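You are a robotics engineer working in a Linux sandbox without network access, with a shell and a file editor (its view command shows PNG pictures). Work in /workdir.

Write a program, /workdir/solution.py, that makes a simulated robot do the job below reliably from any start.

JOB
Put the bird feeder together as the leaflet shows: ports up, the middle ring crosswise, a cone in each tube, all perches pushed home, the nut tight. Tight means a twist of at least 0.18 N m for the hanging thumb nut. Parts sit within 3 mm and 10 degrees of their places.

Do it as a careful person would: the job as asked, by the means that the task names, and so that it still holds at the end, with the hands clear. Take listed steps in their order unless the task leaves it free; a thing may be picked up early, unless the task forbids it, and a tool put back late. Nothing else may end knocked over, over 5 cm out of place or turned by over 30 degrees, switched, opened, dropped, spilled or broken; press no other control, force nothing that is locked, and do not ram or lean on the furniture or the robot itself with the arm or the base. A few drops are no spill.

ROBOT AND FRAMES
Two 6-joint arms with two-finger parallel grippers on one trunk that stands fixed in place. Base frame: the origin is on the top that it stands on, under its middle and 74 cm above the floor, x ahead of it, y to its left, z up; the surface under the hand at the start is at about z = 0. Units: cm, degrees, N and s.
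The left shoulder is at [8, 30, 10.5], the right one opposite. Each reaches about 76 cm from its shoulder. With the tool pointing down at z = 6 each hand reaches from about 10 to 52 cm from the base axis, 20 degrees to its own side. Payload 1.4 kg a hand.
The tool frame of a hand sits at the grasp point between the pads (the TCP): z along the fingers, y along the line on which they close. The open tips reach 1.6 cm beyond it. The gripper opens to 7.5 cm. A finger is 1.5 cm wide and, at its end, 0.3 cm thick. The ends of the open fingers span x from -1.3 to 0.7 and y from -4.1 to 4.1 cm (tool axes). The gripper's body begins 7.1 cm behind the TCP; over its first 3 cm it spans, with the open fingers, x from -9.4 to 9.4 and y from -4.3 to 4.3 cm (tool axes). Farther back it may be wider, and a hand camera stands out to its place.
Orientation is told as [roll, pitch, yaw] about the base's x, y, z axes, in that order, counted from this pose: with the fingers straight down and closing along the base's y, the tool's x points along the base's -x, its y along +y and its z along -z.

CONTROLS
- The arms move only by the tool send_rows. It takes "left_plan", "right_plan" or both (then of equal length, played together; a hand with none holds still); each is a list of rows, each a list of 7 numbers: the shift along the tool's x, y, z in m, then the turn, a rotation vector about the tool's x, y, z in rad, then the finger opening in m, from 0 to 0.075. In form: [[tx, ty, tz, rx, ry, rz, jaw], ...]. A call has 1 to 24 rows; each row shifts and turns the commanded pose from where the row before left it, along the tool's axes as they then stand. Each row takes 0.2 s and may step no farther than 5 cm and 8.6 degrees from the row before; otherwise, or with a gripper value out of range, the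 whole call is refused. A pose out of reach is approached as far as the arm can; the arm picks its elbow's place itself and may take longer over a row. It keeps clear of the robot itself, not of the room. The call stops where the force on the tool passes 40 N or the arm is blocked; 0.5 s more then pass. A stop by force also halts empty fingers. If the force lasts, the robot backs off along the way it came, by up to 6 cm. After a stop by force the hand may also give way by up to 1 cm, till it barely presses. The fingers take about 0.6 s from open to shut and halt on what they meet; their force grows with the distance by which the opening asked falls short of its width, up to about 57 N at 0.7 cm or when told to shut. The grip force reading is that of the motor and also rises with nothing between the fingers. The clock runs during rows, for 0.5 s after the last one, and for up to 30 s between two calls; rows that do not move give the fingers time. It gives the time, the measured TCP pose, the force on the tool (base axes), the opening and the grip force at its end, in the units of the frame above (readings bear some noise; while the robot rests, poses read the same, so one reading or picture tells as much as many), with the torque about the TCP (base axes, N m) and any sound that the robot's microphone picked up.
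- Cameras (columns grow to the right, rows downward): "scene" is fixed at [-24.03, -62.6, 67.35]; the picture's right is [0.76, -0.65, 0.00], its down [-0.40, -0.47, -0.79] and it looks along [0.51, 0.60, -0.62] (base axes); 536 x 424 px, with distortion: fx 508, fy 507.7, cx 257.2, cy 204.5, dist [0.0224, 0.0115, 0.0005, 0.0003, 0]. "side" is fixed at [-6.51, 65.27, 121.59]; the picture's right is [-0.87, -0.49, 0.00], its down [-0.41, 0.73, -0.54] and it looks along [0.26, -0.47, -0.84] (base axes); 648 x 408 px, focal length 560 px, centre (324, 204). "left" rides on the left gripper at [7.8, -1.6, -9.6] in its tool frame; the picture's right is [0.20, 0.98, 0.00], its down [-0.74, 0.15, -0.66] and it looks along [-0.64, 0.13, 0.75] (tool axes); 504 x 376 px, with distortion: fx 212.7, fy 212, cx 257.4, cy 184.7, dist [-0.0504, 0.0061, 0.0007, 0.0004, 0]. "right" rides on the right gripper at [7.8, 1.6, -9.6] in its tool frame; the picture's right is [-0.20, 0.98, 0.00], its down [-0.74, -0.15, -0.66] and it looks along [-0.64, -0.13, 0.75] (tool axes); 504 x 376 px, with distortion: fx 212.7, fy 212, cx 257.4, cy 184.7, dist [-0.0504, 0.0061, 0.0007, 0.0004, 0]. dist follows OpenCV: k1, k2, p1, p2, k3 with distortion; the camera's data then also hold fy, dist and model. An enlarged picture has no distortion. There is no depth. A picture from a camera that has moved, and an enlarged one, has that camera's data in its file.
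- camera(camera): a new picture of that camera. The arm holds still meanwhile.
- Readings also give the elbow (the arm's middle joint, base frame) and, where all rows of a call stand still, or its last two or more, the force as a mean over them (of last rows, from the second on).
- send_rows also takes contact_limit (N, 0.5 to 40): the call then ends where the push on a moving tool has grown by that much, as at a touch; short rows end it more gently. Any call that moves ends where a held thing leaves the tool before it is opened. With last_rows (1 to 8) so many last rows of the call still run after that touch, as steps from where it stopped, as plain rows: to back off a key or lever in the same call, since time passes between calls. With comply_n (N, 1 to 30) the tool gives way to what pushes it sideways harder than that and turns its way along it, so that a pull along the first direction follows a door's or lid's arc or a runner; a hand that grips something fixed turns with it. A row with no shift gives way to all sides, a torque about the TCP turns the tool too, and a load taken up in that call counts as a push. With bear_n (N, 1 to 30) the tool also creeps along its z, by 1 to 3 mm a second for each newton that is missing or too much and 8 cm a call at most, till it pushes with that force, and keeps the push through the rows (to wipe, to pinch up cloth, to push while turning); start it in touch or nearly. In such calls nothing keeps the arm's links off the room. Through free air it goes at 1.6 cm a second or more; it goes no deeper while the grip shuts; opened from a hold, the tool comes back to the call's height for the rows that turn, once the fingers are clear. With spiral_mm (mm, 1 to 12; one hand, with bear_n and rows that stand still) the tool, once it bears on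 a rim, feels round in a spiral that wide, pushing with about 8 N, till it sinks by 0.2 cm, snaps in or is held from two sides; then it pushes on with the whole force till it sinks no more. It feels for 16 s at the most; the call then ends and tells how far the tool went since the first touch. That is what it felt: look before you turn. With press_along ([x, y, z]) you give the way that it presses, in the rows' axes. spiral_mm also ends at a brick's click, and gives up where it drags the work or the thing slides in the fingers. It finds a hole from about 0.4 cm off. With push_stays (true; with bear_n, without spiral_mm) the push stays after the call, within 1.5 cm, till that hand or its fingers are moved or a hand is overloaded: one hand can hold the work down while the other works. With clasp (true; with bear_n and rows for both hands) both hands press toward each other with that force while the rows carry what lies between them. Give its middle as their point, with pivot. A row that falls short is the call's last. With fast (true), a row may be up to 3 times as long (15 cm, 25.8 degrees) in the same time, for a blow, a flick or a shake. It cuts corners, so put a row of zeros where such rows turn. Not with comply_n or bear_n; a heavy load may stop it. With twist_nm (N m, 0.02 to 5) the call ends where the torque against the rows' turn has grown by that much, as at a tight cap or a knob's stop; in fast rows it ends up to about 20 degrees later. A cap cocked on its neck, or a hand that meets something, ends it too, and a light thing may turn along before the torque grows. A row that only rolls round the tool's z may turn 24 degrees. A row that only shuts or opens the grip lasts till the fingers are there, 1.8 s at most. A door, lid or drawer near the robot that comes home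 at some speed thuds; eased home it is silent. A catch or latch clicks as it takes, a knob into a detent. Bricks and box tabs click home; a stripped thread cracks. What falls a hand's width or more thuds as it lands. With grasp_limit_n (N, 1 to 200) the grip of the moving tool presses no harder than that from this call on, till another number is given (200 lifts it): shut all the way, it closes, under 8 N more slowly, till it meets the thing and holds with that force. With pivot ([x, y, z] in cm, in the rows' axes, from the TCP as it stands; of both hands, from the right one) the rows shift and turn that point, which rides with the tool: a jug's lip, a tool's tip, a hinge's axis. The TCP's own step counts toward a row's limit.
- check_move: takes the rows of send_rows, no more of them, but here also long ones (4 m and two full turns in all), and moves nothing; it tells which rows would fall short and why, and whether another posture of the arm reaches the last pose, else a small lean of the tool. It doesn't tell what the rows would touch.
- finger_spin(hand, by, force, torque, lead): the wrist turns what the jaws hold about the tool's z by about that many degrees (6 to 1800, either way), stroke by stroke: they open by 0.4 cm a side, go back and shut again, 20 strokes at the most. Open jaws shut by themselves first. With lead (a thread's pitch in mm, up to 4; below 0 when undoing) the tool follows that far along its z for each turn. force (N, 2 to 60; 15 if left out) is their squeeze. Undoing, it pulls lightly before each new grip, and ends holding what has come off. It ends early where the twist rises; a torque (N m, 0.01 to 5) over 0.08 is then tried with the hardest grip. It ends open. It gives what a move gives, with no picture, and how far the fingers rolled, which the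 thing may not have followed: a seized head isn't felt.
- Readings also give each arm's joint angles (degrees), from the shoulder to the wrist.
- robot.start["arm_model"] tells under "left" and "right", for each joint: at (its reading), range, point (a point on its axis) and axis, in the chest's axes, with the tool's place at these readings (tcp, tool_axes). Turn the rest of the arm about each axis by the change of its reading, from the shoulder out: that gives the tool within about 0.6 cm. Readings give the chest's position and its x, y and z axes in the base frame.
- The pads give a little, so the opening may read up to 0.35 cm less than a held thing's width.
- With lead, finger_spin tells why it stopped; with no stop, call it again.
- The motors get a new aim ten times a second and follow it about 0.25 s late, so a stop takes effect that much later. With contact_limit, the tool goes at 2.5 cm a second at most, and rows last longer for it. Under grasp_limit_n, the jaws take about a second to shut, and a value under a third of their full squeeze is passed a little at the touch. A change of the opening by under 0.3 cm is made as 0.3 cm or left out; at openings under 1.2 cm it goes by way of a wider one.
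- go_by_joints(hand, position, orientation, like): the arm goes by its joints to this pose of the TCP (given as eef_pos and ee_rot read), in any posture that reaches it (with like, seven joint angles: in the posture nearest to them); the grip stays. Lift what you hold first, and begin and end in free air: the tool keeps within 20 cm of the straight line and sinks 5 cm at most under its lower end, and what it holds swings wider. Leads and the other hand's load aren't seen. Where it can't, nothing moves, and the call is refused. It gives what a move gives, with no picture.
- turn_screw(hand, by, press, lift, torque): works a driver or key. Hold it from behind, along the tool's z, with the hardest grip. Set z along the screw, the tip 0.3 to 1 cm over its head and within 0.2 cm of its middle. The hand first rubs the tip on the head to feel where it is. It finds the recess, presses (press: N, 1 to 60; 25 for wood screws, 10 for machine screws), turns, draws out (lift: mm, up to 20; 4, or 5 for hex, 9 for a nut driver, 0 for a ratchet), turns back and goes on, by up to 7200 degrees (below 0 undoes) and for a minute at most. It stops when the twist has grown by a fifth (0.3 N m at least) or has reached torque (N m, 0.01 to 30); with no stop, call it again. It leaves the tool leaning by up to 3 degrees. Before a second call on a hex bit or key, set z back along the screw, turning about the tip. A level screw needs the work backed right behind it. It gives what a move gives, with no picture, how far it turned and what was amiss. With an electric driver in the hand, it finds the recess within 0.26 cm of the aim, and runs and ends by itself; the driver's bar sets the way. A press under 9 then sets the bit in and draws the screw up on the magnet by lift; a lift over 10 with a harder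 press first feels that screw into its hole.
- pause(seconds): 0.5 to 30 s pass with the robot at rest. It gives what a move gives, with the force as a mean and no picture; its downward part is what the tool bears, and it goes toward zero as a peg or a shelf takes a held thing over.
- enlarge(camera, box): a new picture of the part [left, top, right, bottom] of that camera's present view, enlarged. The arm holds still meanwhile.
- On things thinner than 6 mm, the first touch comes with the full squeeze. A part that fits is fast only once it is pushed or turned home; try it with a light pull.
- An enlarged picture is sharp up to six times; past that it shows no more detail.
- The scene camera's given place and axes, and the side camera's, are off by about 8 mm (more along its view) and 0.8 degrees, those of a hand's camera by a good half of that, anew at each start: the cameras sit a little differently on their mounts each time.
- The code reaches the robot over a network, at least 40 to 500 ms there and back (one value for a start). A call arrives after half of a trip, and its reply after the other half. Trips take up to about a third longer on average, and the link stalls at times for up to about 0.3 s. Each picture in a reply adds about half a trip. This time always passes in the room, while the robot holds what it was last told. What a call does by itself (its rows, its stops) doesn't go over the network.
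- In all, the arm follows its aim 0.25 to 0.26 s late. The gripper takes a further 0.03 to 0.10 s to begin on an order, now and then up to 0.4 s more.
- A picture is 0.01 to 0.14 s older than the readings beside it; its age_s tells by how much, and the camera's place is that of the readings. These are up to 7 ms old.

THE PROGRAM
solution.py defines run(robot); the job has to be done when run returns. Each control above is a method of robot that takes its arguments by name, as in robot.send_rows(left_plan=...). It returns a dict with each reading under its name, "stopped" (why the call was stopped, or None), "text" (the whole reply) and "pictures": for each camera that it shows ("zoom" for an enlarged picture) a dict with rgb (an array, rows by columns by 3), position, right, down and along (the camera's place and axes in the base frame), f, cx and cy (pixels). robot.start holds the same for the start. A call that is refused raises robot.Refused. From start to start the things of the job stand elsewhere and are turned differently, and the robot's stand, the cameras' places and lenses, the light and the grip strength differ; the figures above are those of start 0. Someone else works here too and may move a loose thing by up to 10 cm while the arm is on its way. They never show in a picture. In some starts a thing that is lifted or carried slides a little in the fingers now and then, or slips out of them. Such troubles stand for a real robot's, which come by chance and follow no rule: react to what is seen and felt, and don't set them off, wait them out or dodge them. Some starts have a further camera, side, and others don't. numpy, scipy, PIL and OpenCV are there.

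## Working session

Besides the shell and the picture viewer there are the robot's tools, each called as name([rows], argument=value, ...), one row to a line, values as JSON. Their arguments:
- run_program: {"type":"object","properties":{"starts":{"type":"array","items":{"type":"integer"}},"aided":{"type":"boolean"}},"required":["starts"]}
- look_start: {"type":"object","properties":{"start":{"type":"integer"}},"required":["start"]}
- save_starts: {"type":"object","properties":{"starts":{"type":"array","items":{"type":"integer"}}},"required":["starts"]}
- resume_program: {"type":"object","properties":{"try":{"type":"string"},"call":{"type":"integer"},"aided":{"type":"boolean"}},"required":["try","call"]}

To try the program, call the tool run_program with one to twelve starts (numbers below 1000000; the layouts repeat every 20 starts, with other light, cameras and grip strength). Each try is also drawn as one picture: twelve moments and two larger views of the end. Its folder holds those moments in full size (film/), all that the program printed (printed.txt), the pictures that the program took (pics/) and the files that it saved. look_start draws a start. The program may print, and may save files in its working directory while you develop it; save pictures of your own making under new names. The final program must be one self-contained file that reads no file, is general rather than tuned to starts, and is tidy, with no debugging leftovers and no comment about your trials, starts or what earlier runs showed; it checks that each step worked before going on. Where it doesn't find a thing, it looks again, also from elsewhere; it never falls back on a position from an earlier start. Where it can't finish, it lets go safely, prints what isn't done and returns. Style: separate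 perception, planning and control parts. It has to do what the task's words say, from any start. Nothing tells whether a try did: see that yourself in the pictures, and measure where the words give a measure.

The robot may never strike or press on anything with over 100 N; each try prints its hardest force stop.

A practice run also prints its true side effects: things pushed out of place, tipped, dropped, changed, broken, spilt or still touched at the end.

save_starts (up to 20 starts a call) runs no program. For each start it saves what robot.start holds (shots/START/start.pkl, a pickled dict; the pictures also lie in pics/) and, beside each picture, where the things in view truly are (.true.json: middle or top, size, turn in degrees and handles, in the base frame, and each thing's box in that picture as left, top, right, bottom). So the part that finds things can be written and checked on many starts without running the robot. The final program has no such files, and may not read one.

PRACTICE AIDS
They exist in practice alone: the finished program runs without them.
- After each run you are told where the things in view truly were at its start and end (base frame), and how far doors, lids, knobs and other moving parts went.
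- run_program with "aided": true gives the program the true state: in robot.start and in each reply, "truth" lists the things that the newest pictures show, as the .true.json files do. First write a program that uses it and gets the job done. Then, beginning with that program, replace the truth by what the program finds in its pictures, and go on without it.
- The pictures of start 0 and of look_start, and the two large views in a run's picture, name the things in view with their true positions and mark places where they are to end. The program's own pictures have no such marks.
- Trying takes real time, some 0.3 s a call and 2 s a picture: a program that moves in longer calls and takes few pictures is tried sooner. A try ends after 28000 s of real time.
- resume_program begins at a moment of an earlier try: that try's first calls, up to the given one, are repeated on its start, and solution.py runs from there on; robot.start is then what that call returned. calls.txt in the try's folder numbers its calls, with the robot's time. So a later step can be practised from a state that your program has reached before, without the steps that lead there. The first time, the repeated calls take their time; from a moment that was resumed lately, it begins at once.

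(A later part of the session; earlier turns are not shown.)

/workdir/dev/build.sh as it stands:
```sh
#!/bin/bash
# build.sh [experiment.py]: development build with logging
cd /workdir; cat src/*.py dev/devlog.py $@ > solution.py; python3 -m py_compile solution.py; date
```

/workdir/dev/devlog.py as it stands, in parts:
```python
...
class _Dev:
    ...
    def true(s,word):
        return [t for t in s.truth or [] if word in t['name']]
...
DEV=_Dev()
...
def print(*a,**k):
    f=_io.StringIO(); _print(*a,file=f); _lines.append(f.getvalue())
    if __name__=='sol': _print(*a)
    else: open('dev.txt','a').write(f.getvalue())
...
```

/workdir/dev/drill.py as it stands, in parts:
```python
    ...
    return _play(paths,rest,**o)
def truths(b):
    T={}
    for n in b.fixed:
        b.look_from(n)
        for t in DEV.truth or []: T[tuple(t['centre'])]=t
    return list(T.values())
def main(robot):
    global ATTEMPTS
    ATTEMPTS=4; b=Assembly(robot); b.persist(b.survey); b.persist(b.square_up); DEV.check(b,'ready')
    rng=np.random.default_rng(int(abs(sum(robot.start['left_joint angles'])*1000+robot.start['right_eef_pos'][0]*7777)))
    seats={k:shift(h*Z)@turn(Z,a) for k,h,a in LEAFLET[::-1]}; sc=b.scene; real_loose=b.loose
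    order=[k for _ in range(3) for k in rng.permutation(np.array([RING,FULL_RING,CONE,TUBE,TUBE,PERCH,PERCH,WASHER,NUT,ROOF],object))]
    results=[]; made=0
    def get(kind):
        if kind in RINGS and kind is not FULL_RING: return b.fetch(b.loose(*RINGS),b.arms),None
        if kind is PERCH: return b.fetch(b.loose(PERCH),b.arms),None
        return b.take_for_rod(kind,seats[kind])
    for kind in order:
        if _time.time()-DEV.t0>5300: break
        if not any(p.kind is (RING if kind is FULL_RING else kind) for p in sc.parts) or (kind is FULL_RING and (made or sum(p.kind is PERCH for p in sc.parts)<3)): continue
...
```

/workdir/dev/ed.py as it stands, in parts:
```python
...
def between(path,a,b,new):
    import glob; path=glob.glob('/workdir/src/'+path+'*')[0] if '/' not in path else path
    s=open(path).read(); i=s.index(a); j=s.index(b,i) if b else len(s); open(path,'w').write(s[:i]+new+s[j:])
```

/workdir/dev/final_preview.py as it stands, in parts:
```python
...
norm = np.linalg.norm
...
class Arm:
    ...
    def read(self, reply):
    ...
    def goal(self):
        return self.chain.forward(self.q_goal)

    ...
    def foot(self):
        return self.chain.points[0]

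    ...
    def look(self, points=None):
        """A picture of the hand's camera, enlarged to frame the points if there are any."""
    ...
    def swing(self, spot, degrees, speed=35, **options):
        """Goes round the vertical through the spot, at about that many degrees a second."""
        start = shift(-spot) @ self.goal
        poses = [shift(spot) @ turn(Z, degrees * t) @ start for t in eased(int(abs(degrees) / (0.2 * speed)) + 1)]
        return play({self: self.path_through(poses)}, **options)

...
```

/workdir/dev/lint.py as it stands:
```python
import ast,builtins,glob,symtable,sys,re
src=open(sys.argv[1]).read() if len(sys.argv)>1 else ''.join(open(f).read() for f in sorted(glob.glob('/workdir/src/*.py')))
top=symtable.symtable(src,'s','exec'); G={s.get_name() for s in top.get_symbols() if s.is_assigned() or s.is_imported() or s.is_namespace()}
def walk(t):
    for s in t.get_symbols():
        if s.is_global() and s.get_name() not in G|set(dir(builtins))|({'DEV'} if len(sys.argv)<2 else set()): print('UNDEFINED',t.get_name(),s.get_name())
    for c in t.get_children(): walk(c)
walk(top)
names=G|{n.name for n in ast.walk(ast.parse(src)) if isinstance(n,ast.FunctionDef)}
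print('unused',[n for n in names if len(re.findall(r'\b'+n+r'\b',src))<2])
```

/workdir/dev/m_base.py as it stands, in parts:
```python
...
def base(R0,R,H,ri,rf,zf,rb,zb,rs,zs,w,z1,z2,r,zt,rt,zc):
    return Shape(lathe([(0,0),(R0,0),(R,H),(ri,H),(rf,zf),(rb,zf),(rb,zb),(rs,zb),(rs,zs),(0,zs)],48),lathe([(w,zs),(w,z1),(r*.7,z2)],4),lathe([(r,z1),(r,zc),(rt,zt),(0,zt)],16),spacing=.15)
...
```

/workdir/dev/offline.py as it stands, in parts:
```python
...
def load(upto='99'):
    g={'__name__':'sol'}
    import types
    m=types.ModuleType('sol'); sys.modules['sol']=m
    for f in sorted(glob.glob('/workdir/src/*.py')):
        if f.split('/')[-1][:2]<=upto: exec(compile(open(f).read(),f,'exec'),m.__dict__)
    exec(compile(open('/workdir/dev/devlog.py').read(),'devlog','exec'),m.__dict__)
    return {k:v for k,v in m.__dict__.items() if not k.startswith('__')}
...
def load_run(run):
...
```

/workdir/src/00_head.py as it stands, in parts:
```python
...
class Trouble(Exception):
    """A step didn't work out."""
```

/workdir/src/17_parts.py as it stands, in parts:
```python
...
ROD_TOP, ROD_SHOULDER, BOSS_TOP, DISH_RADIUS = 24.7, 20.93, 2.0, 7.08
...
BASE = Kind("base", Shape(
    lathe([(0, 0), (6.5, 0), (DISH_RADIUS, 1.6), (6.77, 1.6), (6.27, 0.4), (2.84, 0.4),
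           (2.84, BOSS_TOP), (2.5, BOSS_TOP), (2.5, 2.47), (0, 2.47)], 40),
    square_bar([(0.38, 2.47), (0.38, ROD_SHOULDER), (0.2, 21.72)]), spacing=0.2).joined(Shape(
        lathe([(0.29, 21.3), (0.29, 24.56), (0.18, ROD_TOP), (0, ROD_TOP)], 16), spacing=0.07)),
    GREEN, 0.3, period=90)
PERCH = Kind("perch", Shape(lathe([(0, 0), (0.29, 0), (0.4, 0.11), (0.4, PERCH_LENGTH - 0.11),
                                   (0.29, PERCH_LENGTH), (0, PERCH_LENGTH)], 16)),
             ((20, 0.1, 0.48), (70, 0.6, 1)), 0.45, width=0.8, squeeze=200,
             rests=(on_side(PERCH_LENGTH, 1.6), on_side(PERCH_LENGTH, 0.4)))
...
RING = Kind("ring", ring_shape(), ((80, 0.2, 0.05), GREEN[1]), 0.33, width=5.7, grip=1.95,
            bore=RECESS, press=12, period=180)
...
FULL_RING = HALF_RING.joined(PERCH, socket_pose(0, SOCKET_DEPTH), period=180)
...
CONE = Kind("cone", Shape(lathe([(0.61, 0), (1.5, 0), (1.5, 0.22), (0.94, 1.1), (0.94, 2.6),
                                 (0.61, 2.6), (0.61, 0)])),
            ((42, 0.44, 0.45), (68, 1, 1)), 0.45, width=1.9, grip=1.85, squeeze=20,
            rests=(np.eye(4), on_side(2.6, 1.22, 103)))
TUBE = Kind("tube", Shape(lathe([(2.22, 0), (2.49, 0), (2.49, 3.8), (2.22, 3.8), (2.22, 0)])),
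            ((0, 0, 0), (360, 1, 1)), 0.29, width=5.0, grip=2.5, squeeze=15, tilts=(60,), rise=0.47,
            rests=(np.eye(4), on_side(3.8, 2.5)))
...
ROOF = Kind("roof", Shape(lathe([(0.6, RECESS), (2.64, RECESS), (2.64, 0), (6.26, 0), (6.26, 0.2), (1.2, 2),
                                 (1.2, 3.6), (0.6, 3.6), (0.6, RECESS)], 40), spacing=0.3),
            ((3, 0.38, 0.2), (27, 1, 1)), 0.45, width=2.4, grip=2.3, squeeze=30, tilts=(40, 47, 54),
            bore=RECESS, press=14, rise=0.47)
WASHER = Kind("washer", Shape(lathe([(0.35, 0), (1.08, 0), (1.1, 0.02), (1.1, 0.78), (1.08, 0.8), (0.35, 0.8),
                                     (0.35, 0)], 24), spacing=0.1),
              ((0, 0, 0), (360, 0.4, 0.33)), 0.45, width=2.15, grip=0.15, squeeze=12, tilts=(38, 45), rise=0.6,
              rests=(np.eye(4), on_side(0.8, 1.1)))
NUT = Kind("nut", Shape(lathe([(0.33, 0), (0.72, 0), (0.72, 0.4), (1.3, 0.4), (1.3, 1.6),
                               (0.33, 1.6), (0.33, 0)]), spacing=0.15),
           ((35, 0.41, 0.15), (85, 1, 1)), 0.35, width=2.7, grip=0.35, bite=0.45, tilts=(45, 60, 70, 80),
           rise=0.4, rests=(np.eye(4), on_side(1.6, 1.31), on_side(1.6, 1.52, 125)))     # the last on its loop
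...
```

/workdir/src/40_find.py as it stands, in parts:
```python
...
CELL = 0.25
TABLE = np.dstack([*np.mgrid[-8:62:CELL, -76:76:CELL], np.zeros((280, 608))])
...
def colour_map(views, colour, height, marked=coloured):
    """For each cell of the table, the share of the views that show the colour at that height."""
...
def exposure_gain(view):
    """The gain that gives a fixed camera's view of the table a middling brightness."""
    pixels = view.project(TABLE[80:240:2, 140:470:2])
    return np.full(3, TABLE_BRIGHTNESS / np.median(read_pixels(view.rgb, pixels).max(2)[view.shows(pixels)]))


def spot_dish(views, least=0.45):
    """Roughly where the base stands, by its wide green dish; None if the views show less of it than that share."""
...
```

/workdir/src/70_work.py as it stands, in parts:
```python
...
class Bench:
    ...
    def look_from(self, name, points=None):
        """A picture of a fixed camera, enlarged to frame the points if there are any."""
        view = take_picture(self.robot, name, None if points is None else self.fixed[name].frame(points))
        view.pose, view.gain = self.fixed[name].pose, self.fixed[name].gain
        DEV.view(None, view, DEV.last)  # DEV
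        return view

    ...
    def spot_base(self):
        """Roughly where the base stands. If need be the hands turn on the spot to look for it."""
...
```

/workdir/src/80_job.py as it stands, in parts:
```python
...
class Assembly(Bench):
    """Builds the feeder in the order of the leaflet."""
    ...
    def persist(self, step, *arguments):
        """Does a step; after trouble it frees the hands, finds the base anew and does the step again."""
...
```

View /workdir/dev/m.png

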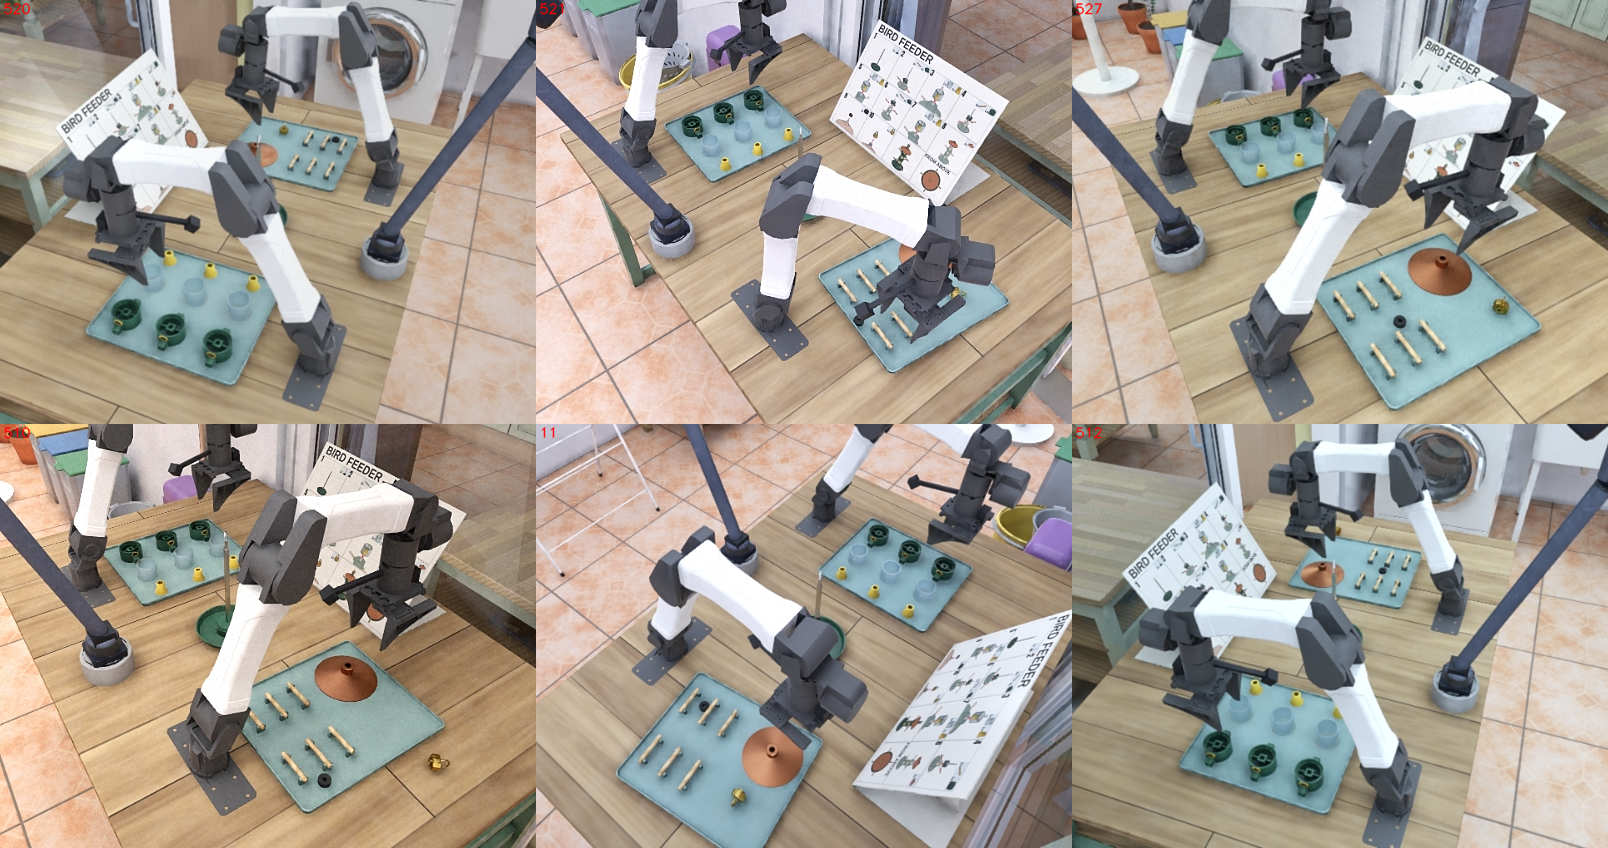

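```bash
cd /workdir/dev; cat > e46.py <<'E'
from ed import *
between('40','def spot_dish(','def find_trays','''def spot_dish(views):
    """Roughly where the base stands, by its wide green dish; None unless most views, or one plainly, show it."""
    window = round(1.4 * DISH_RADIUS / CELL)
    for group, least in [(views, 0.5)] + [([view], 0.63) for view in views]:
        share = cv2.blur(colour_map(group, BASE.colour, 1.2), (window, window))
        share[(TABLE[..., 0] < 12) | (TABLE[..., 0] > 52) | (np.abs(TABLE[..., 1]) > 45)] = 0
        print("dish", len(group), share.max().round(2), TABLE.reshape(-1, 3)[share.argmax()])  # DEV
        if share.max() > least:
            return TABLE.reshape(-1, 3)[share.argmax()]
    return None


''')
between('70','    def spot_base(','    def survey','''    def spot_base(self):
        """Roughly where the base stands. If need be the hands turn inward on the spot to look for it."""
        for angle in (0, 35, 35, -70):
            for arm in self.arms:
                arm.swing(arm.goal[:3, 3], -np.sign(arm.foot[1]) * angle)
            views = [self.look_from(name) for name in self.fixed]
            for arm in self.arms:
                views.append(arm.look())
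                arm.lens.free = views[-1].free
            if (dish := spot_dish(views)) is not None:
                return dish
        raise Trouble("the base is nowhere to be seen")

''')
E
PYTHONPATH=.:$PYTHONPATH python3 e46.py
cat > t163.py <<'E'
"single-view dish shares over the first views of logged runs"
from offline import *
import sol,json
def share(views):
    w=round(1.4*DISH_RADIUS/CELL); s=cv2.blur(colour_map(views,BASE.colour,1.2),(w,w)); s[(TABLE[...,0]<12)|(TABLE[...,0]>52)|(np.abs(TABLE[...,1])>45)]=0
    return s
for run in sorted(glob.glob('/workdir/runs/04[13]_start*')):
    L=load_run(run); V=L['views']; n=int(run.split('start')[1])
    T=json.load(open('/workdir/shots/%d/pics/000_side.true.json'%(n%20))); T=T if isinstance(T,list) else next(v for v in T.values() if isinstance(v,list))
    P=np.array([t for t in T if 'base' in t['name']][0]['centre'])*(1,1,0); near=norm(TABLE-P,axis=2)<9
    first=V[:4]
    for v in first[:2]: v.gain=np.ones(3); v.__dict__.pop('hsv',0); v.gain=exposure_gain(v)
    out=[]
    for g in [first,[first[0]]+first[2:]]+[[v] for v in first]:
        s=share(g); out.append('%.2f/%.2f'%((s*near).max(),(s*~near).max()))
    wide=[v for v in V[4:60] if v.h!='fixed' and v.focal[0]<230][:30]; S=[share([v]) for v in wide]
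    print(n,*out,'| survey singles true max %.2f false top'%max([(s*near).max() for s in S]+[0]),np.sort([(s*~near).max() for s in S])[-3:])
E
time python3 t163.py; grep -n "def free" -B2 -A14 ../src/20_camera.py; sed -n 1,60p devlog.py | cut -c1-220
```

```text
167 0.79/0.32 0.51/0.43 0.51/0.27 0.86/0.25 0.00/0.38 0.04/0.04 | survey singles true max 0.94 false top [0.73 0.78 0.78]
168 0.85/0.32 0.84/0.45 0.84/0.45 0.87/0.21 0.00/0.37 0.00/0.00 | survey singles true max 0.89 false top [0.43 0.46 0.48]
169 0.85/0.35 0.84/0.34 0.84/0.27 0.78/0.36 0.00/0.34 0.00/0.01 | survey singles true max 0.88 false top [0.43 0.44 0.44]
170 0.92/0.33 0.84/0.35 0.84/0.35 0.90/0.28 0.00/0.35 0.00/0.01 | survey singles true max 0.91 false top [0.46 0.46 0.57]
171 0.61/0.37 0.33/0.40 0.29/0.29 0.84/0.28 0.00/0.42 0.09/0.09 | survey singles true max 0.91 false top [0.47 0.48 0.49]
172 0.59/0.33 0.51/0.37 0.51/0.37 0.85/0.27 0.00/0.37 0.15/0.15 | survey singles true max 0.90 false top [0.53 0.69 0.69]
173 0.77/0.19 0.64/0.19 0.69/0.21 0.86/0.28 0.26/0.14 0.00/0.00 | survey singles true max 0.91 false top [0.54 0.59 0.65]
174 0.92/0.35 0.85/0.36 0.85/0.35 0.90/0.26 0.00/0.35 0.00/0.01 | survey singles true max 0.90 false top [0.44 0.46 0.57]
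175 0.92/0.35 0.82/0.37 0.82/0.34 0.89/0.25 0.00/0.36 0.00/0.00 | survey singles true max 0.90 false top [0.48 0.48 0.58]
176 0.90/0.34 0.86/0.38 0.86/0.36 0.86/0.31 0.00/0.38 0.01/0.01 | survey singles true max 0.93 false top [0.45 0.47 0.58]
177 0.65/0.36 0.34/0.36 0.28/0.24 0.85/0.31 0.00/0.38 0.09/0.09 | survey singles true max 0.91 false top [0.45 0.47 0.51]
178 0.68/0.37 0.38/0.38 0.38/0.37 0.90/0.30 0.00/0.37 0.00/0.02 | survey singles true max 0.91 false top [0.52 0.61 0.62]
179 0.90/0.31 0.85/0.37 0.85/0.37 0.85/0.25 0.00/0.35 0.00/0.01 | survey singles true max 0.92 false top [0.41 0.43 0.46]
180 0.72/0.33 0.64/0.40 0.64/0.32 0.85/0.28 0.00/0.38 0.00/0.01 | survey singles true max 0.93 false top [0.48 0.49 0.54]
181 0.87/0.35 0.84/0.36 0.84/0.34 0.84/0.25 0.00/0.37 0.00/0.00 | survey singles true max 0.92 false top [0.47 0.48 0.5 ]
182 0.49/0.21 0.88/0.36 0.88/0.36 0.14/0.13 0.00/0.31 0.00/0.01 | survey singles true max 0.91 false top [0.41 0.44 0.57]
183 0.89/0.33 0.75/0.38 0.75/0.37 0.90/0.24 0.00/0.36 0.00/0.00 | survey singles true max 0.57 false top [0.49 0.49 0.49]
184 0.69/0.36 0.53/0.38 0.53/0.34 0.85/0.33 0.00/0.37 0.00/0.00 | survey singles true max 0.90 false top [0.44 0.45 0.46]
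185 0.67/0.35 0.40/0.36 0.40/0.31 0.86/0.30 0.00/0.37 0.00/0.01 | survey singles true max 0.91 false top [0.45 0.52 0.6 ]
186 0.82/0.29 0.71/0.31 0.71/0.30 0.85/0.22 0.00/0.31 0.00/0.00 | survey singles true max 0.92 false top [0.39 0.39 0.61]
187 0.87/0.38 0.84/0.43 0.84/0.45 0.81/0.27 0.00/0.38 0.04/0.04 | survey singles true max 0.93 false top [0.72 0.82 0.85]
188 0.91/0.37 0.87/0.37 0.87/0.39 0.84/0.27 0.00/0.35 0.00/0.03 | survey singles true max 0.93 false top [0.4  0.46 0.54]
189 0.86/0.35 0.87/0.42 0.87/0.42 0.84/0.29 0.00/0.35 0.00/0.01 | survey singles true max 0.91 false top [0.4  0.43 0.47]
190 0.85/0.34 0.78/0.36 0.78/0.35 0.82/0.25 0.00/0.36 0.00/0.02 | survey singles true max 0.93 false top [0.4  0.42 0.44]
74-
75-    @cached_property
76:    def free(self):
77-        """1 for each pixel that the camera's own fingers leave free, else 0."""
78-        free = np.ones(self.rgb.shape[:2], np.float32)
79-        for shape, pose in self.blinds[:2]:
80-            for corners in self.project(transform(pose, shape.faces)):
81-                cv2.fillConvexPoly(free, np.int32(corners), 0)
82-        return cv2.erode(free, np.ones((5, 5)))
83-
84-    @cached_property
85-    def edges(self):
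86-        """Each pixel's colour gradient, as its size times (cos, sin) of twice its direction."""
87-        smooth = cv2.GaussianBlur(np.float32(self.rgb + 8.0) ** 0.7, (0, 0), 1.0)
88-        smooth = smooth @ np.float32([[0.6, 0.6, 0.6], [1.4, -1.4, 0], [0.8, 0.8, -1.6]]).T
89-        right, down = cv2.Scharr(smooth, -1, 1, 0), cv2.Scharr(smooth, -1, 0, 1)
90-        doubled = np.dstack([np.sum(right ** 2 - down ** 2, 2), 2 * np.sum(right * down, 2)])

import pickle as _pk, time as _time, io as _io, base64 as _b64, zlib as _zl, traceback as _tb
class _Dev:
    def __init__(s): s.views=[]; s.moves=[]; s.tag=''; s.truth=None; s.calls=0; s.t0=_time.time(); s.reply=None; s.fits=[]; s.notes=[]; s.checks={}; s.arms=[]
    def view(s,arm,view,reply):
        s.calls+=1; view.h=arm.name if arm else 'fixed'; view.tag=s.tag; view.call=s.calls; view.truth=s.truth=reply.get('truth')
        view.hands=[(a.place,a.width) for a in ((arm,arm.partner) if arm else ())]
        view.index=len(s.views); s.views.append({k:(s.spool(v) if k=='rgb' else v) for k,v in view.__dict__.items() if k not in('blinds','edges','grain','hsv','free') and not k.startswith('_')})
    def spool(s,rgb):
        data=cv2.imencode('.png',rgb)[1].tobytes()
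        with open('views.bin','ab') as f: at=f.tell(); f.write(data)
        return at,len(data)
    def move(s,arm,plan,options,reply):
        s.calls+=1; s.truth=reply.get('truth'); s.reply=reply
        s.moves.append(dict(call=s.calls,h=arm.name,tag=s.tag,opt=options,aim=arm.aim,told=arm.told,q=arm.q,q_goal=arm.q_goal,pose=arm.place,goal=arm.goal,d={k:v for k,v in reply.items() if k!='pictures'}))
        extra=[l for l in reply['text'].split('\n') if not l.startswith(('left_','right_','chest','time_s','left joints allow','right joints allow','stops so far'))]
        if extra: print('   [%d]'%s.calls,arm.name,' | '.join(extra)[:200])
    def fit(s,guesses,views,marks):
        rec=dict(tag=s.tag,call=s.calls,poses=[g.pose for g in guesses],support=[g.support for g in guesses],views=[])
        for j,v in enumerate(views):
            px=[];su=[]
            for i,g in enumerate(guesses):
                m=marks[i*len(views)+j]
                if len(m)>2:
                    _,p,n,ga=project_marks(g.shape,g.pose,m,v); px.append(p); su.append(nearest_edges(v,p,n,np.hypot(.02*norm(ga,axis=1),.9))[1])
            rec['views'].append((getattr(v,'index',None),v.pose,np.concatenate(px).astype(np.float32) if px else np.zeros((0,2)),np.concatenate(su).astype(np.float16) if px else np.zeros(0)))
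        s.fits.append(rec)
    def true(s,word):
        return [t for t in s.truth or [] if word in t['name']]
    def check(s,job,label):
        job.label=label; G=globals(); names={id(v):k for k,v in G.items() if isinstance(v,(Kind,Shape)) or (isinstance(v,type) and v.__module__==Kind.__module__)}
        class P(_pk.Pickler):
            def persistent_id(p,o): return 'robot' if o is job.robot else names.get(id(o))
        for v in [a.lens for a in job.arms]+list(job.fixed.values()): v.rgb=v.rgb*0; v.__dict__.pop('hsv',0)
        f=_io.BytesIO(); P(f).dump(job); s.checks[s.calls]=(label,_b64.b64encode(_zl.compress(f.getvalue())).decode()); s.tag=label
        print('== call',s.calls,label,'t=%.0f'%(s.reply['time_s'] if s.reply else 0),'real',round(_time.time()-s.t0))
    def restore(s,robot):
        G=globals()
        if 'STATE' not in G: return None
        class U(_pk.Unpickler):
            def persistent_load(u,k): return robot if k=='robot' else G[k]
        job=U(_io.BytesIO(_zl.decompress(_b64.b64decode(STATE[1])))).load(); s.arms=job.arms; s.calls=STATE[0]
        job.__dict__.setdefault('skew',None); sc=job.scene
        for a in job.arms: s.upgrade(a)
        if sc and not hasattr(sc,'forks'):
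            sc.unchecked,sc.rise,sc.forks=None,0,[]; sc.mounted=[Part(k,shift(h*Z)@turn(Z,a)) for (k,h,a),_ in zip(LEAFLET,sc.mounted)]; sc.note_fixtures()
        return job
    def upgrade(s,a):
        if not hasattr(a.motors,'drift'):
            for c in (a.motors,a.chain): c.offsets,c.drift,c.low,c.high=a.offsets,np.zeros(3),a.motors.low,a.motors.high
    def save(s,job=None):
        arms=[dict(name=a.name,offsets=a.motors.offsets,camera=a.camera,mount=a.mount,chain=a.chain.__dict__,motors=a.motors.__dict__) for a in s.arms]
        _pk.dump(dict(views=s.views,moves=s.moves,arms=arms,fits=s.fits,notes=s.notes,checks=s.checks),open('log.pkl','wb')); print('real',round(_time.time()-s.t0),'cpu',round(_time.process_time()),'calls',s.calls,'pics'
DEV=_Dev()
_print=print; _lines=[]
def print(*a,**k):
    f=_io.StringIO(); _print(*a,file=f); _lines.append(f.getvalue())
    if __name__=='sol': _print(*a)
    else: open('dev.txt','a').write(f.getvalue())
np.set_printoptions(precision=2,suppress=True,linewidth=200)
real	0m31.981s
user	0m29.593s
sys	0m2.039s
```

```bash
cd /workdir/dev; python3 - <<'E'
s=open('drill.py').read()
s=s.replace('''    for n in b.fixed:
        b.look_from(n)
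        for t in DEV.truth or []: T[tuple(t['centre'])]=t''','''    for n in ('scene','side'):
        DEV.calls+=1
        for t in b.robot.camera(camera=n).get('truth') or []: T[tuple(t['centre'])]=t''')
s=s.replace("ATTEMPTS=4; b=Assembly(robot); b.persist(b.survey); b.persist(b.square_up); DEV.check(b,'ready')",
"ATTEMPTS=4; b=Assembly(robot); del b.fixed['side']; b.persist(b.survey); b.persist(b.square_up); DEV.check(b,'ready'); print('BASE',b.scene.base.middle,[t['centre'] for t in truths(b) if 'base' in t['name']])")
s=s.replace('>5300','>2750')
s=s.replace("def truths(b):","""_check=DEV.check
def check(b,label):
    own=b.__dict__.pop('loose',None); _check(b,label)
    if own: b.loose=own
DEV.check=check
def truths(b):""")
s=s.replace("[RING,FULL_RING,CONE,TUBE,TUBE,PERCH,PERCH,WASHER,NUT,ROOF]","[RING,RING,FULL_RING,CONE,CONE,TUBE,PERCH,WASHER,NUT,NUT,ROOF]")
open('drill.py','w').write(s)
E
sed -n '60,100p' devlog.py | cut -c1-250; cd ..; df -h /workdir | tail -1; du -sh runs; cp -r src dev/src_c17a; dev/build.sh dev/drill.py; python3 dev/lint.py | tail
```

```text
np.set_printoptions(precision=2,suppress=True,linewidth=200)
def run(robot):
    try: main(robot)
    except Exception: print(_tb.format_exc())
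    DEV.save(); _print(''.join([l for l in _lines if l.startswith('==')][-1:]+[l[:110].strip()+'\n' for l in _lines if l.startswith('!!')][-4:]),''.join(_lines)[-160:])
/dev/vda        252G   15G   67G  19% /
13G	runs
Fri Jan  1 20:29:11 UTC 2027
unused []
```

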